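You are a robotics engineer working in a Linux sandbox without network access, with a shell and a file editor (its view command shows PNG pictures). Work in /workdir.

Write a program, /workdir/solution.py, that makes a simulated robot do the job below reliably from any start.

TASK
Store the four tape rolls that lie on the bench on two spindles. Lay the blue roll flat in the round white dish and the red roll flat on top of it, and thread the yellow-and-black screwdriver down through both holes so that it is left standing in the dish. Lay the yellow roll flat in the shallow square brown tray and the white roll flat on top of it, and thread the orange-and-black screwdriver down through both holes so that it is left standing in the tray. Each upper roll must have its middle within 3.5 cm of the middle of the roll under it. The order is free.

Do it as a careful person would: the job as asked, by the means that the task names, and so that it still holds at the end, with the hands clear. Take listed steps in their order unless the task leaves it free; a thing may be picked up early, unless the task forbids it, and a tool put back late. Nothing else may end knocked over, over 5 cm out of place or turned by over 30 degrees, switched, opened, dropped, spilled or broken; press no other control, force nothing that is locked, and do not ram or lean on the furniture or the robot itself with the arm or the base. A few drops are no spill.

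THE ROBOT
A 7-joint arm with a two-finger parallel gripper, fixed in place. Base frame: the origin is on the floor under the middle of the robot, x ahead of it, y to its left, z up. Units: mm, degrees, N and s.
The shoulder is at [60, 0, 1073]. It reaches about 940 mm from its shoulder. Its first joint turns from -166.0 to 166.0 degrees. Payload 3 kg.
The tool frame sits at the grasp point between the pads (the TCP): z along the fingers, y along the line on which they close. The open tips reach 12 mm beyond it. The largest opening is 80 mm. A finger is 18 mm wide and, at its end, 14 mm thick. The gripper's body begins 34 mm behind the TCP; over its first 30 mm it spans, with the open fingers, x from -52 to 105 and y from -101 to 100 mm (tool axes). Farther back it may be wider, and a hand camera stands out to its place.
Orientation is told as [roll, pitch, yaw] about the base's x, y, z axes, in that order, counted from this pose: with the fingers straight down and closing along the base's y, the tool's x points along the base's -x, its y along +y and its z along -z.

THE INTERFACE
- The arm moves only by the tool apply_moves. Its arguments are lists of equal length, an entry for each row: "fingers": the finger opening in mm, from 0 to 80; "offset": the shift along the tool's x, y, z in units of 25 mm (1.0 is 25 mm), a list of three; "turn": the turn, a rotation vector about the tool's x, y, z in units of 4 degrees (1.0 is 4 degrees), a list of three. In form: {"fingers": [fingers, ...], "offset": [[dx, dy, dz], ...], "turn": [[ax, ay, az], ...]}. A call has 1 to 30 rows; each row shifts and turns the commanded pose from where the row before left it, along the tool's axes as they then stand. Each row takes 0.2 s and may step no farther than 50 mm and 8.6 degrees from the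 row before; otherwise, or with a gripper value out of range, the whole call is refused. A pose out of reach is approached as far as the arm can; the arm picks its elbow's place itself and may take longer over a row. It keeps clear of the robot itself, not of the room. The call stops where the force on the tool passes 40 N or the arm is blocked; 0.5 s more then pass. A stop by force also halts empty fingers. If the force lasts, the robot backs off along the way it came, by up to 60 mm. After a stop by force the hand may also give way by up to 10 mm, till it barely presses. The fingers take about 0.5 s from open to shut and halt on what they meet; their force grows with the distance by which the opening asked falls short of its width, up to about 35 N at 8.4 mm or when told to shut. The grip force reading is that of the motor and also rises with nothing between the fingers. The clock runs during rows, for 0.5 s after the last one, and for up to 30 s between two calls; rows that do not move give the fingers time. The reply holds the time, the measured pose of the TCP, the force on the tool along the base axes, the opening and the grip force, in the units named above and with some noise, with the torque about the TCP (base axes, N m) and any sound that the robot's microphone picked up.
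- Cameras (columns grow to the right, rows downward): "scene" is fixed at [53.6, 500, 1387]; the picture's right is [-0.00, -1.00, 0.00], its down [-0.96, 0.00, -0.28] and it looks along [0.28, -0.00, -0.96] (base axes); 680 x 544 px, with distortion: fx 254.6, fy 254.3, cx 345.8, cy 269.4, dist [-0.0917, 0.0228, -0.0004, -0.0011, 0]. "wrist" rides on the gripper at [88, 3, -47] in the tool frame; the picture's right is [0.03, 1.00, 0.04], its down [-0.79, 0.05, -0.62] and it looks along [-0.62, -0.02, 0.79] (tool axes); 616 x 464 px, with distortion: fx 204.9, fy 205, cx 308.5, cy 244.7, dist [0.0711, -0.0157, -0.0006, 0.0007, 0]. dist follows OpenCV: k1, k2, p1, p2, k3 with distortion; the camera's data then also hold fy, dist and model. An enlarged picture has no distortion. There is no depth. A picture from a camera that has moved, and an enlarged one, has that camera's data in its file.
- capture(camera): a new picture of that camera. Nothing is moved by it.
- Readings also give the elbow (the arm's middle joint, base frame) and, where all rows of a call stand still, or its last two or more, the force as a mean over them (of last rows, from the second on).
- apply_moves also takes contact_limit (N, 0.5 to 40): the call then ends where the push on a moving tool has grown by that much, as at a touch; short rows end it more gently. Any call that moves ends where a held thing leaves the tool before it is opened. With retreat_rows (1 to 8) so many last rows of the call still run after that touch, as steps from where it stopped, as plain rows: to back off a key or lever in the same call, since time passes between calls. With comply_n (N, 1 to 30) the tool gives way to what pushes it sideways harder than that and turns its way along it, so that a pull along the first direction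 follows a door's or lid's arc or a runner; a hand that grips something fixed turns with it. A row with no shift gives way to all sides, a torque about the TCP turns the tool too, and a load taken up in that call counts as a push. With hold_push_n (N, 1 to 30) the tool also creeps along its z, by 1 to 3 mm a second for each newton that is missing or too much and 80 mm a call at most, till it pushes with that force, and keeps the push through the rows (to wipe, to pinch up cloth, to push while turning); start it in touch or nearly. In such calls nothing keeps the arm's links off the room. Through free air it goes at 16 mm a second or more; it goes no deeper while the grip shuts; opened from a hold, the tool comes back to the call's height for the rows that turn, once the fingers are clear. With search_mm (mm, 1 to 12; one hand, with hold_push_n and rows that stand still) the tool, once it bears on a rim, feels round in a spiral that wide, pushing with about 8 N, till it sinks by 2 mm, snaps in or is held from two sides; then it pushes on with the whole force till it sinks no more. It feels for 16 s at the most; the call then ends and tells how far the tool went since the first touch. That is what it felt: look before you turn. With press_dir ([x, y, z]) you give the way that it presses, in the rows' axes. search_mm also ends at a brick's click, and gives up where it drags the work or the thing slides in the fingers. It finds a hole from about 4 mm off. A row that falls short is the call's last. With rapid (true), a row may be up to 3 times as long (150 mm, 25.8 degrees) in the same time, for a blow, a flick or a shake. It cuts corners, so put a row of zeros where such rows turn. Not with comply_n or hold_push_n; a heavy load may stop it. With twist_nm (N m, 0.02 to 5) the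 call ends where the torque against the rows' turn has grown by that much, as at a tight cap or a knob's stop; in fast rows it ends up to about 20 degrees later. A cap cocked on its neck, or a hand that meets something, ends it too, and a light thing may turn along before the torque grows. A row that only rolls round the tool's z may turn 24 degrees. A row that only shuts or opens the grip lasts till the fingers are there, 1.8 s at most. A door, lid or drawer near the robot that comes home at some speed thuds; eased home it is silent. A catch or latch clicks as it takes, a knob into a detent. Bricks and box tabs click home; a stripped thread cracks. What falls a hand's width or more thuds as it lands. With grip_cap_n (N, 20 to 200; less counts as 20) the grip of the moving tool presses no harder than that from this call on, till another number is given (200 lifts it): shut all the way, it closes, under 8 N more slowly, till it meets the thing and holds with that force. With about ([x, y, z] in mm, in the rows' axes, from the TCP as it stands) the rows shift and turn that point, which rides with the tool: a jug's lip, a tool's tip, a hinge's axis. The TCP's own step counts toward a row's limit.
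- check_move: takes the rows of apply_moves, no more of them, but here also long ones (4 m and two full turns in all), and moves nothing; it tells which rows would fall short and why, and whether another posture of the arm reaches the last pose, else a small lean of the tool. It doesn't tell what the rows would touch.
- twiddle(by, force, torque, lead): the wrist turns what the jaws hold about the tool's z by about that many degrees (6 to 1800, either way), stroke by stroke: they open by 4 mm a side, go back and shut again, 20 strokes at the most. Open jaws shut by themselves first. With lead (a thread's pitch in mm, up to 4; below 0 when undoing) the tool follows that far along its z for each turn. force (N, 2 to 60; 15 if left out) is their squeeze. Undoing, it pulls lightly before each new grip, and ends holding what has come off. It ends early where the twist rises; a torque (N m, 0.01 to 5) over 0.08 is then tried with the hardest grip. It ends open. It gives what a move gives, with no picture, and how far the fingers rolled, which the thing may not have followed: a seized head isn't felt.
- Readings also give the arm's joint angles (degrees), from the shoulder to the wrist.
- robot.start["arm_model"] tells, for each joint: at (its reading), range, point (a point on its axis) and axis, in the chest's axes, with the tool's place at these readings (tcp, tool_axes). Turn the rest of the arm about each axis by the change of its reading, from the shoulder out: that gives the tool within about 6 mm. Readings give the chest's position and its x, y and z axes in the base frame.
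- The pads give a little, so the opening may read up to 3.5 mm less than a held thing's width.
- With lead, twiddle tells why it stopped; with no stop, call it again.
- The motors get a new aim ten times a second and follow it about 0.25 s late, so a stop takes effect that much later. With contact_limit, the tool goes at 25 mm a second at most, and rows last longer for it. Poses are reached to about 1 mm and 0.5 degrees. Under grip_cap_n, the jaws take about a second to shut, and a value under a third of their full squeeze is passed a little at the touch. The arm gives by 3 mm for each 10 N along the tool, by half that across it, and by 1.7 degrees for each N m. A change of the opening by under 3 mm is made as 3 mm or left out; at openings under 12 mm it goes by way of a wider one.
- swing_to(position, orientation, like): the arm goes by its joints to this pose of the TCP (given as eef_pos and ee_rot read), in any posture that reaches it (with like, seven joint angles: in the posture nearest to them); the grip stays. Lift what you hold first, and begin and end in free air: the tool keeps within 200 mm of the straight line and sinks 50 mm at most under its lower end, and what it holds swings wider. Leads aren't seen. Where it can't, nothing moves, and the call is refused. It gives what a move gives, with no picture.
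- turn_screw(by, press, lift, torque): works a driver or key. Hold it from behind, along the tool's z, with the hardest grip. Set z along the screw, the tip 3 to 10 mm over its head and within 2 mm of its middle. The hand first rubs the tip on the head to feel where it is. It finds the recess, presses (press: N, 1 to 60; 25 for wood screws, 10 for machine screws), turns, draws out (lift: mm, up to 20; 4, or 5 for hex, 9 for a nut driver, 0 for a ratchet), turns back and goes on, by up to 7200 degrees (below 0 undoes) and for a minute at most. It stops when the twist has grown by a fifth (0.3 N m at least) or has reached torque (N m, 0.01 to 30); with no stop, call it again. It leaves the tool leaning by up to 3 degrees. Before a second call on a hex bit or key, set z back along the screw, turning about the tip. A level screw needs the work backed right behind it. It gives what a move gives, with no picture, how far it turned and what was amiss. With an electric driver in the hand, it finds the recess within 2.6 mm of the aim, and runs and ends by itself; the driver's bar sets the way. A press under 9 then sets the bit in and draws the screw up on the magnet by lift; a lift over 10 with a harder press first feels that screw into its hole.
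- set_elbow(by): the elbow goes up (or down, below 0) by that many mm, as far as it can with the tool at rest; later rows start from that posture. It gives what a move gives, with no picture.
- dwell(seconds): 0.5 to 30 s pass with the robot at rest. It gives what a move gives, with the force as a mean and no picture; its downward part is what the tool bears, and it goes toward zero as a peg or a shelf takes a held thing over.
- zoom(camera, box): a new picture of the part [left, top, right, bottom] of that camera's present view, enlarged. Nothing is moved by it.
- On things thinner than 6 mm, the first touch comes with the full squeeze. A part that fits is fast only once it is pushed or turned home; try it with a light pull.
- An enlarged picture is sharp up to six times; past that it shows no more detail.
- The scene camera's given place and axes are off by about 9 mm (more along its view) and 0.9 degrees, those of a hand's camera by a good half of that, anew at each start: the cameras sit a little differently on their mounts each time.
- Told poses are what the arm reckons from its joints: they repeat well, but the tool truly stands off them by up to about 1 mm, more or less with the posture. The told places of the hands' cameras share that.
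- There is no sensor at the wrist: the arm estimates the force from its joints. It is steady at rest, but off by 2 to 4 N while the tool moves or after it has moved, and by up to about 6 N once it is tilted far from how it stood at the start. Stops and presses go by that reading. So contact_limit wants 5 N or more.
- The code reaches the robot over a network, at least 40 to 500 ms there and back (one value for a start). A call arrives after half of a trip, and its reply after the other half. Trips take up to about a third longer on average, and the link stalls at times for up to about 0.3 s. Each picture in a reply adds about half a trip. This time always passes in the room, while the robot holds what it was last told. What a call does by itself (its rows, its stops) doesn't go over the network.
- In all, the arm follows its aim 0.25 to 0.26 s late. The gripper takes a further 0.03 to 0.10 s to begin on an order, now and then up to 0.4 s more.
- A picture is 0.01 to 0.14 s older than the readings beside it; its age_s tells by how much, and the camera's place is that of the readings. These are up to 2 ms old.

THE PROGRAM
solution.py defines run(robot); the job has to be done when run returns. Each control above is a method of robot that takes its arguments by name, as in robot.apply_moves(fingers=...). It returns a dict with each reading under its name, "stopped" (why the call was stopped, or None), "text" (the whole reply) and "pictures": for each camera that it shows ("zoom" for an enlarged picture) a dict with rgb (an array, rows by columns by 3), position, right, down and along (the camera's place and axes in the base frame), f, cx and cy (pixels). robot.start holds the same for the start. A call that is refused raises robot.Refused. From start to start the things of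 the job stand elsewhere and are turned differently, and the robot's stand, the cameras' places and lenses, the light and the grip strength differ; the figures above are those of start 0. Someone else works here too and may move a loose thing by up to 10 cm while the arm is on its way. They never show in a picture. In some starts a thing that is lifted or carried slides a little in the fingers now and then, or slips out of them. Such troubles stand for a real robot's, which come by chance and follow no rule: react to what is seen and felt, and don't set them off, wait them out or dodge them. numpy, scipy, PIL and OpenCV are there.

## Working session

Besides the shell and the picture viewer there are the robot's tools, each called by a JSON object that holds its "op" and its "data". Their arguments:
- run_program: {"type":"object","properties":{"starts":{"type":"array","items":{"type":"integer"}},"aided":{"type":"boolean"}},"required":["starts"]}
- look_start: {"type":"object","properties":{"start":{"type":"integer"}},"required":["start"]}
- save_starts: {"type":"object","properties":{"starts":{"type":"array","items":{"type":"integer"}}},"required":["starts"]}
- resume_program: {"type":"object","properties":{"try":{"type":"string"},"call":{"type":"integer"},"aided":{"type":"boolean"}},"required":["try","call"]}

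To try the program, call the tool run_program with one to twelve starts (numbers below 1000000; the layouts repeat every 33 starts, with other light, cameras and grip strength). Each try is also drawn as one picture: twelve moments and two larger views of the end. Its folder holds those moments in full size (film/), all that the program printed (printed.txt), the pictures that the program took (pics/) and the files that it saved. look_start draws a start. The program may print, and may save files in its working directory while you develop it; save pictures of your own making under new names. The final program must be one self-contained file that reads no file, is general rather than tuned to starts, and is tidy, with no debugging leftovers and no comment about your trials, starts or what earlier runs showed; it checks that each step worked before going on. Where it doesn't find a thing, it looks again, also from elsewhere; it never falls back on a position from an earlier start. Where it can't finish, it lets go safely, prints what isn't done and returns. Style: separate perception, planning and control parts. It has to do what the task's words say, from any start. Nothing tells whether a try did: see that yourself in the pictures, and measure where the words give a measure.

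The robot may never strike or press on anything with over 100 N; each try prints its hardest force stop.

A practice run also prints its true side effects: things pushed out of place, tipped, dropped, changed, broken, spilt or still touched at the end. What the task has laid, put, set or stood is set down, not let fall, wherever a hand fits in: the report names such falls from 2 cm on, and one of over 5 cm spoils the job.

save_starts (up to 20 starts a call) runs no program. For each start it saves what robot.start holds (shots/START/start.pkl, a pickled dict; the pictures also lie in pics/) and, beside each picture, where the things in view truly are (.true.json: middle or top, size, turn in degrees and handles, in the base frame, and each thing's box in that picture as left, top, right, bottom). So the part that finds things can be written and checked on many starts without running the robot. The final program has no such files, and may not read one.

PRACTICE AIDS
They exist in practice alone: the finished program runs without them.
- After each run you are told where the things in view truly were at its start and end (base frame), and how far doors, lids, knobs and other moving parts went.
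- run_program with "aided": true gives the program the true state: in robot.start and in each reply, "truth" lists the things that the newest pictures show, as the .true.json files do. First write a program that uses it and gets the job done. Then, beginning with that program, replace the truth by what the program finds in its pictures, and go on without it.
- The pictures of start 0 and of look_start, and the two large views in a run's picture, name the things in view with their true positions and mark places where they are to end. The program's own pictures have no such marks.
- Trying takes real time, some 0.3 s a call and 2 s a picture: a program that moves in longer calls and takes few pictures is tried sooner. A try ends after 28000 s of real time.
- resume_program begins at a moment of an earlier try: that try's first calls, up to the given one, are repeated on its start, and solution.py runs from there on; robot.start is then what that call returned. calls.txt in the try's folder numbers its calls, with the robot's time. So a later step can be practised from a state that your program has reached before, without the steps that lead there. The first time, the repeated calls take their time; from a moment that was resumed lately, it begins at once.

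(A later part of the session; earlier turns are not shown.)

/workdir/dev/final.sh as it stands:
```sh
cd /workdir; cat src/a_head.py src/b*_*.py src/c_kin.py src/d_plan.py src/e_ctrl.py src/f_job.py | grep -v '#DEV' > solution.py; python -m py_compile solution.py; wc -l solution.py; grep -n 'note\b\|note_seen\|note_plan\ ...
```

```bash
cd /workdir && cat src/f_job*
```

```text
# ======================================================================================
# The job
# ======================================================================================

STATION_SPACING = 29.0      # in azimuth, between the places from which the bench is surveyed
CALIBRATION_VIEWS = ((-70, 0, 20), (10, 0, -25), (95, 0, -22), (170, 25, 0))    # yaw, pitch, roll
ORDER = ("blue roll", "yellow roll", "white roll", "red roll", *DRIVERS)   # the taller stack is finished last
MOST_ATTEMPTS = 10          # for each thing
TOLERANCES = (6, 10, 14, 18, 18, 18)    # approach by approach: how far off a thing may be seen without a new plan


class Observer:
    """Takes the hand camera to where it sees what the job needs to know."""

    def __init__(self, arm, scene, planner):
        self.arm, self.scene, self.planner = arm, scene, planner
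        self.azimuth = planner.kinematics.azimuth
        azimuths = self.azimuth(arm.pose) + STATION_SPACING * np.arange(-9, 10)
        self.stations = list(azimuths[np.abs(azimuths) < 140])
        self.blind_spots = []       # poses from which a thing was not seen although it was there, with its name

    def travel(self, pose):
        self.arm.move(*self.planner.route(pose))

    def view(self):
        """A new view; it also tells how the load lies in the fingers, and leaves out what that hides."""
        shot = self.arm.shot()
        if self.arm.load:
            name, held = self.arm.load
            between_fingers = self.scene.view(Shot(shot.picture, shot.screens[:1]))
            if name in ROLLS:
                self.arm.load = Load(name, refit_held_roll(name, held, self.arm.frame, between_fingers))
            elif driver_has_slid(name, held, self.arm.frame, between_fingers):
                raise Slid(f"the {name} has slid in the fingers")
            shot.screens.append(outline(name, self.arm.frame @ self.arm.load.frame))
        return self.scene.view(shot)

    def straighten_arm(self):
        if self.arm.twisted():
            with suppress(Setback):
                self.travel(self.planner.rest_pose())
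                self.arm.untwist()

    # ---- at the beginning ----

    def survey(self):
        """Finds the bench, the things and the tall obstacles, and calibrates the camera."""
        self.arm.opening = 0.0
        series = self._visit_stations()
        if not self.scene.things:
            raise Setback("none of the things is to be seen")
        self.straighten_arm()
        self.scene.calibrate([shots[0] for shots in series] + self._slanted_shots())
        self.scene.take_stock(series)

    def _visit_stations(self):
        """A series of shots from each station that is near a thing; from further ones while any is missing."""
        waiting, series, first = list(self.stations), [], self.azimuth(self.arm.pose)
        while waiting:
            found = np.array([self.azimuth(middle_of(*thing)) for thing in self.scene.things.items()] or [first])
            near = [station for station in waiting if np.abs(found - station).min() < 0.7 * STATION_SPACING]
            if not near and len(self.scene.things) == len(THINGS):
                break
            station = min(near or waiting,
                          key=lambda station: abs(station - (self.azimuth(self.arm.pose) if near else found.mean())))
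            waiting.remove(station)
            with suppress(Setback):
                series.append([self._shot_from(pose) for pose in self.planner.station(station)])
                self.scene.add_station(series[-1])
        return series

    def _slanted_shots(self):
        middles = np.array([middle_of(*thing) for thing in self.scene.things.items() if thing[0] in ROUND_THINGS])
        if not len(middles):
            return []
        target = min(middles, key=lambda middle: np.linalg.norm(middles - middle, axis=1).mean()
                     + level_distance(middle, self.planner.kinematics.shoulder))
        shots = []
        for yaw, pitch, roll in CALIBRATION_VIEWS:
            with suppress(Setback):
                yaws = self.azimuth(target) + yaw + np.array([0, -15, 15, -30, 30])
                shots.append(self._shot_from(self.planner.viewpoint(target, 220, yaws, [pitch], roll, limit=150)))
        return shots

    def _shot_from(self, pose):
        self.travel(pose)
        return self.arm.shot()

    # ---- during the work ----

    def look_at(self, target, yaws=None):
        if self.arm.load and self.arm.load.name in DRIVERS:
            self.travel(self.planner.viewpoint(target, 240, yaws, (50, 30, 10)))
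        else:
            self.travel(self.planner.viewpoint(target, 170, yaws, (-15, -5, 5)))
        return self.view()

    def find(self, name):
        """Searches for a thing that isn't where it was: round that place, then all over the bench."""
        self.scene.forget(name)
        place = self.arm.pose[:3]
        if self.scene.last_seen[name]:
            place = np.append(middle_of(name, self.scene.last_seen[name])[:2], self.scene.bench + 100)
            for turned in (-40, 40, 120):
                with suppress(Setback):
                    view = self.look_at(place, self.azimuth(place) + turned + np.array([0, -15, 15]))
                    if self.scene.update(name, view, radius=200.0):
                        return
        for station in sorted(self.stations, key=lambda station: abs(station - self.azimuth(place)))[:6]:
            with suppress(Setback):
                self.travel(self.planner.station(station)[0])
                view = self.view()
                if self.scene.update(name, view, ahead_of(view), SURVEY_RADIUS):
                    return
        raise Setback(f"the {name} is nowhere to be seen")

    def watch(self, name, view=None, tolerance=6):
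        """Looks at a thing until it is seen at rest; returns whether it is still where it was."""
        first = self.scene.things[name]
        for _ in range(8):
            before = self.scene.things[name]
            if not self.scene.update(name, view or self.view()):
                return self._is_only_hidden(name)
            if displacement(name, before, self.scene.things[name]) < 6:
                break
            view = None
        return displacement(name, first, self.scene.things[name]) < tolerance

    def _is_only_hidden(self, name):
        """Whether this is a known blind spot for the thing; if not, the thing is searched for."""
        pose, expected = self.arm.pose, self.scene.things[name]
        if any(other == name and np.abs(pose - spot).max() < 12 for spot, other in self.blind_spots):
            return True
        self.find(name)
        if displacement(name, expected, self.scene.things[name]) < 6:
            self.blind_spots.append((pose, name))
        return False


class Job:
    """Brings one thing after the other to its place, and looks to see that it is there."""

    def __init__(self, robot):
        self.arm = Arm(robot)
        self.scene = Scene(robot.start["pictures"]["scene"]["position"], self.arm.pose[2] - 200)
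        self.planner = Planner(Kinematics(robot.start), self.scene, self.arm)
        self.observer = Observer(self.arm, self.scene, self.planner)
        self.attempts = Counter()

    def run(self):
        self.observer.survey()
        while name := self._next() or self._next_after_inspection():
            self.attempts[name] += 1
            note('STEP', name, self.attempts[name])  #DEV
            self._attempt(self._bring, name)

    def finish(self):
        """Leaves the hand empty and clear; returns the things that are not in their places."""
        for step in (self._put_aside, self._lower_and_let_go):
            if self.arm.load:
                self._attempt(step)
        self._attempt(self._stand_back)
        return [name for name in ORDER if not self.scene.in_place(name)]

    def _next(self):
        for name in ORDER:
            ready = BELOW[name] not in BELOW or self.scene.in_place(BELOW[name])
            if ready and not self.scene.in_place(name) and self.attempts[name] < MOST_ATTEMPTS:
                return name
        return None

    def _next_after_inspection(self):
        for spindle in reversed(SPINDLES):
            self._attempt(self._inspect, spindle)
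        return self._next()

    def _attempt(self, step, *arguments):
        try:
            step(*arguments)
        except Slipped as slip:
            print(f"Setback: {slip}.")
            note('SLIP', slip)  #DEV
            self.scene.forget(slip.name, slip.frame)
        except Slid as slide:
            print(f"Setback: {slide}.")
            note('SLIP', slide)  #DEV
        except Setback as setback:
            print(f"Setback: {setback}.")
            note('SETBACK', setback, self.arm.pose.round())  #DEV
            if step != self._back_off:
                self._attempt(self._back_off)

    def _back_off(self):
        if self.arm.pose[2] < self.scene.bench + 330:
            outward = heading(self.observer.azimuth(self.arm.pose))
            self.arm.feel(shifted(self.arm.pose, 50 * UP - 10 * outward), force=10)

    def _stand_back(self):
        self.observer.travel(self.planner.station(self.observer.azimuth(self.arm.pose))[0])

    def _inspect(self, spindle):
        """Looks at what can be seen of a spindle: its top roll and its screwdriver."""
        stack = [name for name in spindle[:3] if self.scene.in_place(name)]
        if stack and not self.arm.load:
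            self.arm.opening = 0.0
            target, view = middle_of(stack[-1], self.scene.things[stack[-1]]) + 20 * UP, None
            if self.scene.in_place(spindle.driver):
                driver = self.scene.things[spindle.driver]
                target = driver.place([60, 0, 0])
                with suppress(OutOfReach):              # best not from where its butt points
                    view = self.observer.look_at(target, bearing(-driver.axes[:, 0]) + np.arange(-80, 81, 20))
            view = view or self.observer.look_at(target)
            for name in (stack[-1], spindle.driver):
                if self.scene.in_place(name) and not self.observer.watch(name, view):
                    view = None

    def _bring(self, name):
        self.observer.blind_spots.clear()
        if self.arm.load:
            self._put_aside()
        for needed in (BELOW[name], name):
            if needed not in self.scene.things:
                self.observer.find(needed)
        if self.scene.in_place(name):
            return
        for other in dict.fromkeys(self.scene.lying_on(name) + self.scene.lying_on(BELOW[name])):
            if other != name:
                self._clear_away(other)
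        if name in ROLLS:
            self._pick_up_roll(name)
            self._lay(name)
        else:
            self._pick_up_driver(name)
            self._thread(name)

    # ---- taking ----

    def _pick_up(self, name, plan):
        self.observer.straighten_arm()
        way_out = self._seize(name, plan)
        axis = (self.arm.frame @ self.arm.load.frame).axes[:, 0]
        if name in DRIVERS and dip(axis) > 35:
            way_out = [shifted(self.arm.pose, -140 * axis)]
        if self.arm.feel(*way_out, force=12):
            raise Setback(f"the {name} has caught on something")

    def _pick_up_roll(self, name):
        """If there is no good grip on the roll where it lies, it is first drawn into the open."""
        for limit in (350, 450) if self.scene.on_bench(name) else ():
            with suppress(OutOfReach):
                self._pick_up(name, partial(self.planner.roll_grip, limit=limit))
                return
            with suppress(OutOfReach):
                self._tug(name)
        self._pick_up(name, self.planner.roll_grip)

    def _pick_up_driver(self, name):
        if not self.scene.on_bench(name) and self.scene.berths[DRIVERS]:
            self._clear_away(name)
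        try:
            self._pick_up(name, self.planner.driver_grip)
        except OutOfReach:
            self._fetch(name)
            self._pick_up(name, self.planner.driver_grip)

    def _clear_away(self, name):
        self._pick_up(name, self.planner.roll_grip if name in ROLLS else self.planner.driver_fetch)
        self._put_aside()

    def _approach(self, name, plan, shut=False):
        """Goes to just over a thing, following it if it moves; returns the plan's poses for where it lies then."""
        things = self.scene.things
        for tolerance in TOLERANCES:
            planned, poses = things[name], plan(name)
            self.arm.opening = 0.0 if shut else grip_sizes(name, planned.local(poses[-1, :3])[0])[1]
            self.observer.travel(poses[0])
            if self.observer.watch(name, tolerance=tolerance):
                self.arm.move(corrected(poses[1], name, planned, things[name]), stride=20)
                if self.observer.watch(name, tolerance=tolerance):
                    return [corrected(pose, name, planned, things[name]) for pose in poses]
        raise Setback(f"the {name} does not stay where it is")

    def _tug(self, name):
        _, above, hooked, pulled, raised = self._approach(name, self.planner.roll_tug, shut=True)
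        self.arm.feel(above, hooked, stride=4, force=9)
        if np.linalg.norm(self.arm.pose[:3] - hooked[:3]) > 4:
            self.arm.move(above, stride=18)
            raise Setback(f"the fingers have missed the hole of the {name}")
        self.arm.feel(pulled, force=10)
        self.scene.things[name] = Frame((self.arm.pose[:3] - hooked[:3]) * [0.9, 0.9, 0]) @ self.scene.things[name]
        self.arm.move(self.arm.pose + raised - pulled, stride=10)

    def _seize(self, name, plan):
        """Comes down on a thing and closes the fingers on it; returns the way back."""
        arm, things = self.arm, self.scene.things
        look, above, grip = self._approach(name, plan)
        thickness, opening = grip_sizes(name, things[name].local(grip[:3])[0])
        arm.feel(above, grip, stride=4)
        if np.linalg.norm(arm.pose[:3] - grip[:3]) < 6:
            arm.grip(0.0)
            if abs(arm.width - thickness) < thickness / 4 + 2.5:
                arm.load = Load(name, arm.frame.inverse() @ things[name])
                self.scene.take(name)
                return above, look
            note('width', arm.width)  #DEV
            arm.grip(opening)
        arm.move(above, look, stride=18)
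        raise Setback(f"the fingers have missed the {name}")

    def _fetch(self, name):
        """Shifts a screwdriver to where it can be gripped for threading."""
        self._seize(name, self.planner.driver_fetch)
        self.arm.feel(*self.planner.driver_shift(), force=10)
        self._set_down(shifted(self.arm.pose, -8 * UP))

    # ---- leaving ----

    def _let_go(self):
        (name, held), self.arm.load = self.arm.load, None
        self.scene.things[name] = self.arm.frame @ held
        self.arm.grip(self.arm.width + 11)

    def _lay(self, name):
        self.observer.view()
        for tolerance in TOLERANCES:
            self._check_below(name)
            look, over, planned = self.planner.laying()
            self.observer.travel(look)
            if self.observer.watch(BELOW[name], tolerance=tolerance):
                break
        else:
            raise Setback(f"the {BELOW[name]} does not stay where it is")
        arm = self.arm
        pose = self.planner.flat_pose(Frame(self.scene.seat(name)), arm.pose[3])
        arm.move(pose + over - planned, stride=12)
        if arm.feel(shifted(pose, 8 * UP)):
            raise Setback(f"something is in the way of the {name}")
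        self._set_down(shifted(pose, 3 * UP))       # pressing could squeeze a roll underneath out sideways

    def _check_below(self, name):
        if not self.scene.in_place(BELOW[name]):
            raise Setback(f"the {BELOW[name]} is no longer in its place")

    def _put_aside(self):
        over, lying_there = self.planner.putting_aside()
        self.observer.travel(over)
        touched = self.arm.feel(shifted(lying_there, 18 * UP))
        self._set_down(self.arm.pose if touched else lying_there)

    def _set_down(self, pose):
        """Goes the last few millimetres, lets go, withdraws and sees how the thing lies."""
        arm, name = self.arm, self.arm.load.name
        arm.feel(pose, stride=1.5, force=5)
        note('down', (arm.pose - pose).round(1))  #DEV
        self._let_go()
        arm.move(*self.planner.withdrawal(name), stride=20)
        self.observer.watch(name)

    def _lower_and_let_go(self):
        self.arm.feel(shifted(self.arm.pose, (self.scene.bench - self.arm.pose[2]) * UP), force=6)
        self._let_go()
        self.arm.move(shifted(self.arm.pose, -60 * self.arm.frame.axes[:, 2]), stride=15)

    def _thread(self, name):
        self.observer.view()
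        for tolerance in TOLERANCES:
            self._check_below(name)
            yaws = self.planner.threading()[0, 3] + np.arange(-75, 46, 15)
            if self.observer.watch(BELOW[name], self.observer.look_at(self.scene.bore(name)[1], yaws), tolerance):
                break
        else:
            raise Setback(f"the {BELOW[name]} does not stay where it is")
        self._check_below(name)
        arm = self.arm
        over, standing, leant, *away = self.planner.threading()
        self.observer.travel(over)
        self.observer.view()
        if arm.feel(shifted(standing, 14 * UP)) or not arm.feel(shifted(standing, -10 * UP), stride=1.5, force=5):
            tip = (arm.frame @ arm.load.frame).place([DRIVER_LENGTH[name], 0, 0])
            if abs(tip[2] - self.scene.seat(BELOW[name])[2]) < 15:
                self.scene.off_centre.add(BELOW[name])
            arm.move(over, stride=15)
            raise Setback(f"the {name} has missed the floor under the holes")
        note('down', (arm.pose - standing).round(1))  #DEV
        arm.move(shifted(leant, (arm.pose[2] - standing[2] - 0.8) * UP), stride=4)     # the tip stays on the floor
        self._let_go()
        arm.grip(DRIVER_RELEASE)
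        arm.move(*away, stride=15)
        self._inspect(SPINDLE_OF[name])


def run(robot):
    job = Job(robot)
    try:
        job.run()
    except Exception as error:      # whatever it is, the hand is still to be emptied and taken clear
        print(f"The job cannot go on: {error}.")
        note(traceback.format_exc())  #DEV
    missing = job.finish()
    print("Not in place: " + ", ".join(missing) + "." if missing else "Both spindles are complete.")
```

```bash
cd /workdir && sh dev/final.sh && cp solution.py /tmp/solution_053.py && rm -rf /tmp/src_053 && cp -r src /tmp/src_053
```

```text
1873 solution.py
```

{"op": "run_program", "data": {"starts": [236,237,238,239,240,241,242,243,244,245,246,247]}}

```text
start 236: the program ran to its end; ended at 331 s after 168 calls; force stops 0; side effects: none; picture: runs/053_start236/film.png
truly, at the start (base frame, mm): parcel tape roll middle [593.0, -352.0, 851.0], turned 157.0 degrees; trinket dish middle [750.0, -215.0, 839.0], turned -7.0 degrees; parcel tape roll middle [567.0, -528.0, 851.0], turned -172.0 degrees; flat screwdriver middle [722.0, 237.0, 843.0], turned 169.0 degrees; trinket dish top [750.0, -215.0, 835.0], turned -7.0 degrees; parcel tape roll middle [650.0, 123.0, 851.0], turned 67.0 degrees; brown tray top [727.0, -58.0, 831.0], turned 170.0 degrees; parcel tape roll middle [780.0, -380.0, 851.0], turned -163.0 degrees; cross screwdriver middle [727.0, 359.0, 843.0], turned -44.0 degrees
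truly, at the end (base frame, mm): parcel tape roll middle [751.0, -214.0, 875.0], turned 162.0 degrees; trinket dish middle [750.0, -215.0, 839.0], turned -7.0 degrees; parcel tape roll middle [751.0, -217.0, 923.0], turned -150.0 degrees; flat screwdriver middle [748.0, -236.0, 942.0], turned 91.0 degrees; parcel tape roll middle [728.0, -58.0, 855.0], turned 53.0 degrees; parcel tape roll middle [730.0, -57.0, 903.0], turned -166.0 degrees; cross screwdriver middle [748.0, -32.0, 934.0], turned -135.0 degrees; tray middle [727.0, -58.0, 842.0], turned 170.0 degrees
truly, parts that move: order carton front flap turns from 0 (shut) to 170 (open) degrees: 118.7 at the start, 118.7 to 118.7 on the way, 118.7 at the end; order carton right flap turns from 0 (shut) to 170 (open) degrees: 139.8 at the start, 139.8 to 139.8 on the way, 139.8 at the end; barcode scanner power switch turns from -10 (shut) to 10 (open) degrees: -10 at the start, -10 to -10 on the way, -10 at the end; order carton left flap turns from 0 (shut) to 170 (open) degrees: 145.3 at the start, 145.3 to 145.3 on the way, 145.3 at the end; postal scale tare button slides from 0 (shut) to 3 (open) mm: -0 at the start, -0 to -0 on the way, -0 at the end; postal scale power switch turns from -10 (shut) to 10 (open) degrees: -10 at the start, -10 to -10 on the way, -10 at the end
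Setback: the orange screwdriver has slipped out of the fingers.
Both spindles are complete.

start 237: the program ran to its end; ended at 333 s after 173 calls; force stops 0; side effects: none; picture: runs/053_start237/film.png
truly, at the start (base frame, mm): parcel tape roll middle [572.0, 202.0, 840.0], turned -175.0 degrees; trinket dish middle [520.0, 346.0, 828.0], turned 123.0 degrees; parcel tape roll middle [734.0, 92.0, 840.0], turned 49.0 degrees; flat screwdriver middle [177.0, 638.0, 832.0], turned -139.0 degrees; trinket dish top [520.0, 346.0, 824.0], turned 123.0 degrees; parcel tape roll middle [269.0, 569.0, 840.0], turned -116.0 degrees; brown tray top [398.0, 477.0, 819.0], turned -133.0 degrees; parcel tape roll middle [709.0, 289.0, 840.0], turned -74.0 degrees; cross screwdriver middle [145.0, 822.0, 831.0], turned 128.0 degrees; door chime box middle [859.0, 239.0, 836.0], turned -81.0 degrees
truly, at the end (base frame, mm): parcel tape roll middle [520.0, 347.0, 864.0], turned -169.0 degrees; trinket dish middle [520.0, 346.0, 828.0], turned 123.0 degrees; parcel tape roll middle [523.0, 347.0, 912.0], turned 54.0 degrees; flat screwdriver middle [542.0, 347.0, 931.0], turned 179.0 degrees; parcel tape roll middle [398.0, 478.0, 844.0], turned -112.0 degrees; parcel tape roll middle [403.0, 477.0, 892.0], turned -68.0 degrees; cross screwdriver middle [432.0, 472.0, 922.0], turned 172.0 degrees; order carton front flap middle [738.0, 521.0, 968.0], turned to 141.3 degrees (shut 0.0, open 170.0)
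truly, parts that move: order carton front flap turns from 0 (shut) to 170 (open) degrees: 141.3 at the start, 141.3 to 141.3 on the way, 141.3 at the end; postal scale tare button slides from 0 (shut) to 3 (open) mm: -0 at the start, -0 to -0 on the way, -0 at the end; postal scale power switch turns from -10 (shut) to 10 (open) degrees: -10 at the start, -10 to -10 on the way, -10 at the end; order carton right flap turns from 0 (shut) to 170 (open) degrees: 139.7 at the start, 139.7 to 139.7 on the way, 139.7 at the end; order carton left flap turns from 0 (shut) to 170 (open) degrees: 144.3 at the start, 144.3 to 144.3 on the way, 144.3 at the end; barcode scanner power switch turns from -10 (shut) to 10 (open) degrees: -10 at the start, -10 to -10 on the way, -10 at the end; label printer print button slides from 0 (shut) to 3 (open) mm: -0 at the start, -0 to -0 on the way, -0 at the end
Setback: the yellow screwdriver has slipped out of the fingers.
Both spindles are complete.

start 238: the program ran to its end; ended at 383 s after 174 calls; force stops 0; side effects: none; picture: runs/053_start238/film.png
truly, at the start (base frame, mm): parcel tape roll middle [636.0, 263.0, 851.0], turned -147.0 degrees; trinket dish middle [671.0, 455.0, 839.0], turned 164.0 degrees; parcel tape roll middle [828.0, 143.0, 851.0], turned 117.0 degrees; flat screwdriver middle [255.0, 728.0, 842.0], turned -155.0 degrees; trinket dish top [671.0, 455.0, 835.0], turned 164.0 degrees; parcel tape roll middle [315.0, 627.0, 851.0], turned -129.0 degrees; brown tray top [479.0, 564.0, 830.0], turned -128.0 degrees; parcel tape roll middle [794.0, 393.0, 851.0], turned 63.0 degrees; cross screwdriver middle [140.0, 887.0, 842.0], turned 141.0 degrees; tray middle [479.0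, 564.0, 842.0], turned -128.0 degrees; order carton left flap middle [736.0, 572.0, 967.0], turned to 153.7 degrees (shut 0.0, open 170.0)
truly, at the end (base frame, mm): parcel tape roll middle [671.0, 457.0, 875.0], turned -102.0 degrees; trinket dish middle [671.0, 455.0, 839.0], turned 164.0 degrees; parcel tape roll middle [671.0, 451.0, 923.0], turned 98.0 degrees; flat screwdriver middle [665.0, 431.0, 940.0], turned 89.0 degrees; parcel tape roll middle [479.0, 564.0, 855.0], turned 169.0 degrees; parcel tape roll middle [482.0, 560.0, 903.0], turned 64.0 degrees; cross screwdriver middle [505.0, 541.0, 933.0], turned 145.0 degrees; tray middle [479.0, 564.0, 842.0], turned -128.0 degrees
truly, parts that move: order carton left flap turns from 0 (shut) to 170 (open) degrees: 153.7 at the start, 153.7 to 153.7 on the way, 153.7 at the end; order carton front flap turns from 0 (shut) to 170 (open) degrees: 135.8 at the start, 135.8 to 135.8 on the way, 135.8 at the end; barcode scanner power switch turns from -10 (shut) to 10 (open) degrees: -10 at the start, -10 to -10 on the way, -10 at the end; postal scale tare button slides from 0 (shut) to 3 (open) mm: -0 at the start, -0 to -0 on the way, -0 at the end; order carton back flap turns from 0 (shut) to 170 (open) degrees: 133.1 at the start, 133.1 to 133.1 on the way, 133.1 at the end; postal scale power switch turns from -10 (shut) to 10 (open) degrees: -10 at the start, -10 to -10 on the way, -10 at the end
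Both spindles are complete.

start 239: the program ran to its end; ended at 343 s after 176 calls; force stops 0; side effects: none; picture: runs/053_start239/film.png
truly, at the start (base frame, mm): parcel tape roll middle [593.0, 248.0, 843.0], turned -67.0 degrees; trinket dish middle [660.0, 409.0, 831.0], turned 52.0 degrees; parcel tape roll middle [801.0, 113.0, 843.0], turned -84.0 degrees; flat screwdriver middle [241.0, 684.0, 835.0], turned -145.0 degrees; trinket dish top [660.0, 409.0, 827.0], turned 52.0 degrees; parcel tape roll middle [281.0, 574.0, 843.0], turned 132.0 degrees; brown tray top [455.0, 481.0, 823.0], turned 47.0 degrees; parcel tape roll middle [813.0, 387.0, 843.0], turned -113.0 degrees; cross screwdriver middle [110.0, 798.0, 835.0], turned 46.0 degrees
truly, at the end (base frame, mm): parcel tape roll middle [660.0, 409.0, 867.0], turned -139.0 degrees; trinket dish middle [659.0, 410.0, 831.0], turned 52.0 degrees; parcel tape roll middle [660.0, 410.0, 915.0], turned 29.0 degrees; flat screwdriver middle [648.0, 389.0, 933.0], turned 75.0 degrees; parcel tape roll middle [458.0, 479.0, 847.0], turned 106.0 degrees; parcel tape roll middle [462.0, 480.0, 895.0], turned -158.0 degrees; cross screwdriver middle [491.0, 472.0, 926.0], turned 173.0 degrees; tray middle [455.0, 481.0, 834.0], turned 47.0 degrees
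truly, parts that move: order carton left flap turns from 0 (shut) to 170 (open) degrees: 167.1 at the start, 167.1 to 167.5 on the way, 167.5 at the end; order carton front flap turns from 0 (shut) to 170 (open) degrees: 163.1 at the start, 163.1 to 170 on the way, 170 at the end; order carton right flap turns from 0 (shut) to 170 (open) degrees: 154.8 at the start, 154.8 to 155 on the way, 155 at the end; postal scale tare button slides from 0 (shut) to 3 (open) mm: -0 at the start, -0 to -0 on the way, -0 at the end; postal scale power switch turns from -10 (shut) to 10 (open) degrees: -10 at the start, -10 to -10 on the way, -10 at the end; barcode scanner power switch turns from -10 (shut) to 10 (open) degrees: -10 at the start, -10 to -10 on the way, -10 at the end; order carton back flap turns from 0 (shut) to 170 (open) degrees: 153.1 at the start, 153.1 to 153.1 on the way, 153.1 at the end
Both spindles are complete.

start 240: the program ran to its end; ended at 325 s after 173 calls; force stops 0; side effects: none; picture: runs/053_start240/film.png
truly, at the start (base frame, mm): parcel tape roll middle [613.0, 219.0, 850.0], turned -118.0 degrees; trinket dish middle [584.0, 364.0, 838.0], turned -121.0 degrees; parcel tape roll middle [783.0, 26.0, 850.0], turned -118.0 degrees; flat screwdriver middle [228.0, 668.0, 842.0], turned -126.0 degrees; trinket dish top [584.0, 364.0, 834.0], turned -121.0 degrees; parcel tape roll middle [253.0, 526.0, 850.0], turned -138.0 degrees; brown tray top [427.0, 450.0, 830.0], turned 104.0 degrees; parcel tape roll middle [713.0, 288.0, 850.0], turned -139.0 degrees; cross screwdriver middle [106.0, 824.0, 842.0], turned 162.0 degrees
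truly, at the end (base frame, mm): parcel tape roll middle [583.0, 364.0, 874.0], turned -152.0 degrees; trinket dish middle [584.0, 364.0, 838.0], turned -121.0 degrees; parcel tape roll middle [581.0, 363.0, 922.0], turned -175.0 degrees; flat screwdriver middle [585.0, 382.0, 941.0], turned -90.0 degrees; parcel tape roll middle [427.0, 451.0, 854.0], turned -51.0 degrees; brown tray top [427.0, 451.0, 830.0], turned 104.0 degrees; parcel tape roll middle [432.0, 450.0, 902.0], turned 89.0 degrees; cross screwdriver middle [460.0, 439.0, 933.0], turned 157.0 degrees; order carton front flap middle [759.0, 406.0, 984.0], turned to 129.9 degrees (shut 0.0, open 170.0); tray middle [427.0, 451.0, 841.0], turned 104.0 degrees
truly, parts that move: order carton front flap turns from 0 (shut) to 170 (open) degrees: 129.9 at the start, 129.9 to 129.9 on the way, 129.9 at the end; order carton left flap turns from 0 (shut) to 170 (open) degrees: 162.6 at the start, 162.6 to 162.6 on the way, 162.6 at the end; postal scale tare button slides from 0 (shut) to 3 (open) mm: -0 at the start, -0 to -0 on the way, -0 at the end; postal scale power switch turns from -10 (shut) to 10 (open) degrees: -10 at the start, -10 to -10 on the way, -10 at the end; barcode scanner power switch turns from -10 (shut) to 10 (open) degrees: -10 at the start, -10 to -10 on the way, -10 at the end; order carton back flap turns from 0 (shut) to 170 (open) degrees: 135.6 at the start, 135.6 to 135.6 on the way, 135.6 at the end; order carton right flap turns from 0 (shut) to 170 (open) degrees: 135.3 at the start, 135.3 to 135.3 on the way, 135.3 at the end
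Both spindles are complete.

start 241: the program ran to its end; ended at 373 s after 182 calls; force stops 0; side effects: none; picture: runs/053_start241/film.png
truly, at the start (base frame, mm): parcel tape roll middle [563.0, 235.0, 840.0], turned -139.0 degrees; trinket dish middle [590.0, 402.0, 828.0], turned -134.0 degrees; parcel tape roll middle [712.0, 143.0, 840.0], turned 108.0 degrees; flat screwdriver middle [203.0, 691.0, 832.0], turned -156.0 degrees; trinket dish top [590.0, 402.0, 824.0], turned -134.0 degrees; parcel tape roll middle [257.0, 566.0, 840.0], turned 43.0 degrees; brown tray top [417.0, 497.0, 820.0], turned -138.0 degrees; parcel tape roll middle [737.0, 350.0, 840.0], turned 51.0 degrees; cross screwdriver middle [147.0, 742.0, 832.0], turned -130.0 degrees
truly, at the end (base frame, mm): parcel tape roll middle [590.0, 402.0, 864.0], turned -121.0 degrees; trinket dish middle [590.0, 402.0, 828.0], turned -134.0 degrees; parcel tape roll middle [591.0, 402.0, 912.0], turned 108.0 degrees; flat screwdriver middle [610.0, 394.0, 931.0], turned 160.0 degrees; parcel tape roll middle [417.0, 498.0, 844.0], turned 33.0 degrees; parcel tape roll middle [424.0, 497.0, 892.0], turned 59.0 degrees; cross screwdriver middle [453.0, 492.0, 922.0], turned 169.0 degrees; tray middle [417.0, 497.0, 831.0], turned -138.0 degrees; order carton front flap middle [745.0, 528.0, 949.0], turned to 169.8 degrees (shut 0.0, open 170.0)
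truly, parts that move: order carton front flap turns from 0 (shut) to 170 (open) degrees: 169.8 at the start, 169.8 to 169.8 on the way, 169.8 at the end; order carton right flap turns from 0 (shut) to 170 (open) degrees: 158.4 at the start, 158.4 to 158.4 on the way, 158.4 at the end; barcode scanner power switch turns from -10 (shut) to 10 (open) degrees: -10 at the start, -10 to -10 on the way, -10 at the end; postal scale tare button slides from 0 (shut) to 3 (open) mm: -0 at the start, -0 to -0 on the way, -0 at the end; postal scale power switch turns from -10 (shut) to 10 (open) degrees: -10 at the start, -10 to -10 on the way, -10 at the end; order carton back flap turns from 0 (shut) to 170 (open) degrees: 132.7 at the start, 132.7 to 132.7 on the way, 132.7 at the end; order carton left flap turns from 0 (shut) to 170 (open) degrees: 153.6 at the start, 153.6 to 153.6 on the way, 153.6 at the end; label printer print button slides from 0 (shut) to 3 (open) mm: -0 at the start, -0 to -0 on the way, -0 at the end
Both spindles are complete.

start 242: the program ran to its end; ended at 304 s after 161 calls; force stops 0; side effects: none; picture: runs/053_start242/film.png
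truly, at the start (base frame, mm): parcel tape roll middle [610.0, 142.0, 843.0], turned 137.0 degrees; trinket dish middle [599.0, 364.0, 831.0], turned -35.0 degrees; parcel tape roll middle [772.0, 31.0, 843.0], turned -28.0 degrees; flat screwdriver middle [268.0, 682.0, 834.0], turned -153.0 degrees; trinket dish top [599.0, 364.0, 827.0], turned -35.0 degrees; parcel tape roll middle [298.0, 523.0, 843.0], turned -45.0 degrees; brown tray top [451.0, 451.0, 822.0], turned 25.0 degrees; parcel tape roll middle [748.0, 232.0, 843.0], turned -116.0 degrees; cross screwdriver middle [166.0, 778.0, 834.0], turned 154.0 degrees
truly, at the end (base frame, mm): parcel tape roll middle [600.0, 364.0, 867.0], turned 133.0 degrees; trinket dish middle [599.0, 363.0, 831.0], turned -35.0 degrees; parcel tape roll middle [604.0, 362.0, 915.0], turned -22.0 degrees; flat screwdriver middle [615.0, 347.0, 933.0], turned 131.0 degrees; parcel tape roll middle [451.0, 452.0, 847.0], turned -36.0 degrees; brown tray top [451.0, 451.0, 822.0], turned 25.0 degrees; parcel tape roll middle [454.0, 451.0, 895.0], turned -72.0 degrees; cross screwdriver middle [482.0, 436.0, 925.0], turned 147.0 degrees; tray middle [451.0, 451.0, 834.0], turned 25.0 degrees
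truly, parts that move: order carton front flap turns from 0 (shut) to 170 (open) degrees: 117.3 at the start, 117.3 to 117.3 on the way, 117.3 at the end; order carton right flap turns from 0 (shut) to 170 (open) degrees: 136.4 at the start, 136.4 to 136.4 on the way, 136.4 at the end; order carton left flap turns from 0 (shut) to 170 (open) degrees: 115.7 at the start, 115.7 to 115.7 on the way, 115.7 at the end; postal scale tare button slides from 0 (shut) to 3 (open) mm: -0 at the start, -0 to -0 on the way, -0 at the end; barcode scanner power switch turns from -10 (shut) to 10 (open) degrees: -10 at the start, -10 to -10 on the way, -10 at the end; postal scale power switch turns from -10 (shut) to 10 (open) degrees: -10 at the start, -10 to -10 on the way, -10 at the end
Both spindles are complete.

start 243: the program ran to its end; ended at 249 s after 133 calls; force stops 0; side effects: none; picture: runs/053_start243/film.png
truly, at the start (base frame, mm): parcel tape roll middle [615.0, 208.0, 842.0], turned -155.0 degrees; trinket dish middle [644.0, 392.0, 830.0], turned -144.0 degrees; parcel tape roll middle [811.0, 39.0, 842.0], turned 82.0 degrees; flat screwdriver middle [293.0, 722.0, 834.0], turned -142.0 degrees; trinket dish top [644.0, 392.0, 826.0], turned -144.0 degrees; parcel tape roll middle [359.0, 601.0, 842.0], turned 159.0 degrees; brown tray top [506.0, 498.0, 822.0], turned 11.0 degrees; parcel tape roll middle [758.0, 289.0, 842.0], turned -125.0 degrees; cross screwdriver middle [213.0, 814.0, 834.0], turned 39.0 degrees; tray middle [506.0, 498.0, 833.0], turned 11.0 degrees; order carton front flap middle [893.0, 357.0, 956.0], turned to 162.7 degrees (shut 0.0, open 170.0)
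truly, at the end (base frame, mm): parcel tape roll middle [642.0, 393.0, 866.0], turned -138.0 degrees; trinket dish middle [645.0, 392.0, 830.0], turned -143.0 degrees; parcel tape roll middle [643.0, 394.0, 914.0], turned 86.0 degrees; flat screwdriver middle [659.0, 397.0, 929.0], turned 176.0 degrees; parcel tape roll middle [506.0, 498.0, 846.0], turned -174.0 degrees; parcel tape roll middle [506.0, 497.0, 894.0], turned -119.0 degrees; cross screwdriver middle [213.0, 814.0, 834.0], turned 39.0 degrees; tray middle [506.0, 498.0, 833.0], turned 11.0 degrees
truly, parts that move: order carton front flap turns from 0 (shut) to 170 (open) degrees: 162.7 at the start, 162.7 to 162.7 on the way, 162.7 at the end; order carton left flap turns from 0 (shut) to 170 (open) degrees: 154 at the start, 154 to 154 on the way, 154 at the end; barcode scanner power switch turns from -10 (shut) to 10 (open) degrees: -10 at the start, -10 to -10 on the way, -10 at the end; postal scale tare button slides from 0 (shut) to 3 (open) mm: -0 at the start, -0 to -0 on the way, -0 at the end; postal scale power switch turns from -10 (shut) to 10 (open) degrees: -10 at the start, -10 to -10 on the way, -10 at the end; order carton back flap turns from 0 (shut) to 170 (open) degrees: 150.6 at the start, 150.6 to 150.6 on the way, 150.6 at the end
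Setback: the yellow screwdriver has slid in the fingers.
Setback: there is no clear way to put the yellow screwdriver aside.
Setback: there is no clear way to put the yellow screwdriver aside.
Setback: there is no clear way to put the yellow screwdriver aside.
Setback: there is no clear way to put the yellow screwdriver aside.
Setback: there is no clear way to put the yellow screwdriver aside.
Setback: there is no clear way to put the yellow screwdriver aside.
Setback: there is no clear way to put the yellow screwdriver aside.
Setback: there is no clear way to put the yellow screwdriver aside.
Setback: there is no clear way to put the yellow screwdriver aside.
Setback: there is no clear way to put the yellow screwdriver aside.
Setback: there is no clear way to put the yellow screwdriver aside.
Setback: there is no clear way to put the yellow screwdriver aside.
Setback: there is no clear way to put the yellow screwdriver aside.
Setback: there is no clear way to put the yellow screwdriver aside.
Setback: there is no clear way to put the yellow screwdriver aside.
Setback: there is no clear way to put the yellow screwdriver aside.
Setback: there is no clear way to put the yellow screwdriver aside.
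Setback: there is no clear way to put the yellow screwdriver aside.
Setback: there is no clear way to put the yellow screwdriver aside.
Setback: there is no clear way to put the yellow screwdriver aside.
Not in place: orange screwdriver.

start 244: the program ran to its end; ended at 324 s after 173 calls; force stops 0; side effects: none; picture: runs/053_start244/film.png
truly, at the start (base frame, mm): parcel tape roll middle [638.0, 261.0, 843.0], turned 9.0 degrees; trinket dish middle [566.0, 407.0, 831.0], turned -142.0 degrees; parcel tape roll middle [808.0, 115.0, 843.0], turned -93.0 degrees; flat screwdriver middle [203.0, 684.0, 834.0], turned -151.0 degrees; trinket dish top [566.0, 407.0, 827.0], turned -142.0 degrees; parcel tape roll middle [261.0, 574.0, 843.0], turned -117.0 degrees; brown tray top [429.0, 511.0, 822.0], turned -125.0 degrees; parcel tape roll middle [752.0, 385.0, 843.0], turned -63.0 degrees; cross screwdriver middle [63.0, 817.0, 834.0], turned 129.0 degrees; tray middle [429.0, 511.0, 834.0], turned -125.0 degrees; order carton front flap middle [728.0, 575.0, 957.0], turned to 162.9 degrees (shut 0.0, open 170.0); earphones box middle [573.0, 626.0, 836.0], turned -61.0 degrees
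truly, at the end (base frame, mm): parcel tape roll middle [567.0, 408.0, 867.0], turned 8.0 degrees; trinket dish middle [566.0, 407.0, 831.0], turned -142.0 degrees; parcel tape roll middle [568.0, 409.0, 915.0], turned -43.0 degrees; flat screwdriver middle [585.0, 400.0, 933.0], turned 161.0 degrees; parcel tape roll middle [429.0, 512.0, 847.0], turned -137.0 degrees; parcel tape roll middle [430.0, 510.0, 895.0], turned -61.0 degrees; cross screwdriver middle [445.0, 482.0, 925.0], turned 124.0 degrees; tray middle [429.0, 511.0, 834.0], turned -125.0 degrees
truly, parts that move: order carton front flap turns from 0 (shut) to 170 (open) degrees: 162.9 at the start, 162.9 to 162.9 on the way, 162.9 at the end; order carton right flap turns from 0 (shut) to 170 (open) degrees: 147.9 at the start, 147.9 to 147.9 on the way, 147.9 at the end; barcode scanner power switch turns from -10 (shut) to 10 (open) degrees: -10 at the start, -10 to -10 on the way, -10 at the end; order carton left flap turns from 0 (shut) to 170 (open) degrees: 126.9 at the start, 126.9 to 126.9 on the way, 126.9 at the end; postal scale tare button slides from 0 (shut) to 3 (open) mm: -0 at the start, -0 to -0 on the way, -0 at the end; postal scale power switch turns from -10 (shut) to 10 (open) degrees: -10 at the start, -10 to -10 on the way, -10 at the end
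Both spindles are complete.

start 245: the program ran to its end; ended at 338 s after 179 calls; force stops 0; side effects: none; picture: runs/053_start245/film.png
truly, at the start (base frame, mm): parcel tape roll middle [598.0, 282.0, 835.0], turned -135.0 degrees; trinket dish middle [559.0, 454.0, 823.0], turned 35.0 degrees; parcel tape roll middle [712.0, 210.0, 835.0], turned -45.0 degrees; flat screwdriver middle [179.0, 689.0, 827.0], turned -125.0 degrees; trinket dish top [559.0, 454.0, 819.0], turned 35.0 degrees; parcel tape roll middle [228.0, 588.0, 835.0], turned 139.0 degrees; brown tray top [402.0, 542.0, 815.0], turned -118.0 degrees; parcel tape roll middle [739.0, 399.0, 835.0], turned 79.0 degrees; cross screwdriver middle [14.0, 789.0, 827.0], turned -121.0 degrees
truly, at the end (base frame, mm): parcel tape roll middle [559.0, 454.0, 859.0], turned 154.0 degrees; trinket dish middle [559.0, 454.0, 823.0], turned 35.0 degrees; parcel tape roll middle [562.0, 453.0, 907.0], turned -5.0 degrees; flat screwdriver middle [575.0, 439.0, 926.0], turned 146.0 degrees; trinket dish top [559.0, 454.0, 819.0], turned 35.0 degrees; parcel tape roll middle [402.0, 542.0, 839.0], turned 133.0 degrees; brown tray top [402.0, 542.0, 815.0], turned -118.0 degrees; parcel tape roll middle [405.0, 543.0, 887.0], turned 73.0 degrees; cross screwdriver middle [435.0, 533.0, 917.0], turned 157.0 degrees; order carton front flap middle [692.0, 518.0, 958.0], turned to 149.3 degrees (shut 0.0, open 170.0)
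truly, parts that move: order carton front flap turns from 0 (shut) to 170 (open) degrees: 149.3 at the start, 149.3 to 149.3 on the way, 149.3 at the end; order carton left flap turns from 0 (shut) to 170 (open) degrees: 139.8 at the start, 139.8 to 139.8 on the way, 139.8 at the end; order carton right flap turns from 0 (shut) to 170 (open) degrees: 132.8 at the start, 132.8 to 132.8 on the way, 132.8 at the end; postal scale tare button slides from 0 (shut) to 3 (open) mm: -0 at the start, -0 to -0 on the way, -0 at the end; postal scale power switch turns from -10 (shut) to 10 (open) degrees: -10 at the start, -10 to -10 on the way, -10 at the end; barcode scanner power switch turns from -10 (shut) to 10 (open) degrees: -10 at the start, -10 to -10 on the way, -10 at the end; order carton back flap turns from 0 (shut) to 170 (open) degrees: 122.5 at the start, 122.5 to 122.5 on the way, 122.5 at the end
Both spindles are complete.

start 246: the program ran to its end; ended at 378 s after 189 calls; force stops 0; side effects: none; picture: runs/053_start246/film.png
truly, at the start (base frame, mm): parcel tape roll middle [548.0, 248.0, 836.0], turned 113.0 degrees; trinket dish middle [643.0, 364.0, 824.0], turned -6.0 degrees; parcel tape roll middle [675.0, 105.0, 836.0], turned 43.0 degrees; flat screwdriver middle [264.0, 667.0, 828.0], turned -139.0 degrees; trinket dish top [643.0, 364.0, 820.0], turned -6.0 degrees; parcel tape roll middle [344.0, 574.0, 836.0], turned -54.0 degrees; brown tray top [475.0, 488.0, 816.0], turned -151.0 degrees; parcel tape roll middle [772.0, 289.0, 836.0], turned 97.0 degrees; cross screwdriver middle [177.0, 766.0, 828.0], turned -158.0 degrees; tray middle [475.0, 488.0, 827.0], turned -151.0 degrees; order carton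 front flap middle [816.0, 375.0, 962.0], turned to 144.4 degrees (shut 0.0, open 170.0)
truly, at the end (base frame, mm): parcel tape roll middle [643.0, 363.0, 860.0], turned -153.0 degrees; trinket dish middle [643.0, 364.0, 824.0], turned -6.0 degrees; parcel tape roll middle [645.0, 363.0, 908.0], turned 158.0 degrees; flat screwdriver middle [664.0, 358.0, 927.0], turned 174.0 degrees; parcel tape roll middle [474.0, 489.0, 840.0], turned -21.0 degrees; brown tray top [475.0, 488.0, 816.0], turned -151.0 degrees; parcel tape roll middle [469.0, 488.0, 888.0], turned 86.0 degrees; cross screwdriver middle [498.0, 480.0, 919.0], turned 162.0 degrees; order carton front flap middle [816.0, 375.0, 962.0], turned to 144.4 degrees (shut 0.0, open 170.0)
truly, parts that move: order carton front flap turns from 0 (shut) to 170 (open) degrees: 144.4 at the start, 144.4 to 144.4 on the way, 144.4 at the end; order carton left flap turns from 0 (shut) to 170 (open) degrees: 137.9 at the start, 137.9 to 137.9 on the way, 137.9 at the end; order carton right flap turns from 0 (shut) to 170 (open) degrees: 149 at the start, 149 to 149 on the way, 149 at the end; barcode scanner power switch turns from -10 (shut) to 10 (open) degrees: -10 at the start, -10 to -10 on the way, -10 at the end; postal scale tare button slides from 0 (shut) to 3 (open) mm: -0 at the start, -0 to -0 on the way, -0 at the end; postal scale power switch turns from -10 (shut) to 10 (open) degrees: -10 at the start, -10 to -10 on the way, -10 at the end; order carton back flap turns from 0 (shut) to 170 (open) degrees: 135.9 at the start, 135.9 to 135.9 on the way, 135.9 at the end
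Setback: something is in the way of the blue roll.
Setback: the white roll has slipped out of the fingers.
Both spindles are complete.

start 247: the program ran to its end; ended at 339 s after 162 calls; force stops 0; side effects: none; picture: runs/053_start247/film.png
truly, at the start (base frame, mm): parcel tape roll middle [582.0, 299.0, 841.0], turned -122.0 degrees; trinket dish middle [541.0, 474.0, 829.0], turned 48.0 degrees; parcel tape roll middle [756.0, 187.0, 841.0], turned -117.0 degrees; flat screwdriver middle [165.0, 692.0, 832.0], turned -126.0 degrees; trinket dish top [541.0, 474.0, 825.0], turned 48.0 degrees; parcel tape roll middle [214.0, 571.0, 841.0], turned -36.0 degrees; brown tray top [384.0, 538.0, 820.0], turned -128.0 degrees; parcel tape roll middle [693.0, 375.0, 841.0], turned -168.0 degrees; cross screwdriver middle [16.0, 746.0, 832.0], turned -174.0 degrees; tray middle [384.0, 538.0, 832.0], turned -128.0 degrees; earphones box middle [536.0, 642.0, 834.0], turned -23.0 degrees; order carton left flap middle [602.0, 672.0, 950.0], turned to 164.2 degrees (shut 0.0, open 170.0); bike lamp box middle [426.0, 732.0, 839.0], turned -24.0 degrees; order carton front flap middle [709.0, 491.0, 951.0], turned to 169.2 degrees (shut 0.0, open 170.0); postal scale tare button middle [301.0, 813.0, 846.0], slid to -0.0 (shut 0.0, open 3.0)
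truly, at the end (base frame, mm): parcel tape roll middle [540.0, 471.0, 865.0], turned 143.0 degrees; trinket dish middle [541.0, 474.0, 829.0], turned 48.0 degrees; parcel tape roll middle [539.0, 467.0, 913.0], turned 154.0 degrees; flat screwdriver middle [529.0, 448.0, 930.0], turned 77.0 degrees; parcel tape roll middle [384.0, 539.0, 845.0], turned -45.0 degrees; parcel tape roll middle [387.0, 538.0, 893.0], turned -167.0 degrees; cross screwdriver middle [414.0, 521.0, 923.0], turned 156.0 degrees; tray middle [384.0, 539.0, 832.0], turned -128.0 degrees; order carton front flap middle [709.0, 491.0, 951.0], turned to 169.2 degrees (shut 0.0, open 170.0); order carton left flap middle [602.0, 672.0, 950.0], turned to 164.2 degrees (shut 0.0, open 170.0)
truly, parts that move: order carton left flap turns from 0 (shut) to 170 (open) degrees: 164.2 at the start, 164.2 to 164.2 on the way, 164.2 at the end; order carton front flap turns from 0 (shut) to 170 (open) degrees: 169.2 at the start, 169.2 to 169.2 on the way, 169.2 at the end; postal scale tare button slides from 0 (shut) to 3 (open) mm: -0 at the start, -0 to -0 on the way, -0 at the end; order carton right flap turns from 0 (shut) to 170 (open) degrees: 165.2 at the start, 165.2 to 165.2 on the way, 165.2 at the end; barcode scanner power switch turns from -10 (shut) to 10 (open) degrees: -10 at the start, -10 to -10 on the way, -10 at the end; postal scale power switch turns from -10 (shut) to 10 (open) degrees: -10 at the start, -10 to -10 on the way, -10 at the end; order carton back flap turns from 0 (shut) to 170 (open) degrees: 159.6 at the start, 159.6 to 159.6 on the way, 159.6 at the end
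Both spindles are complete.
```

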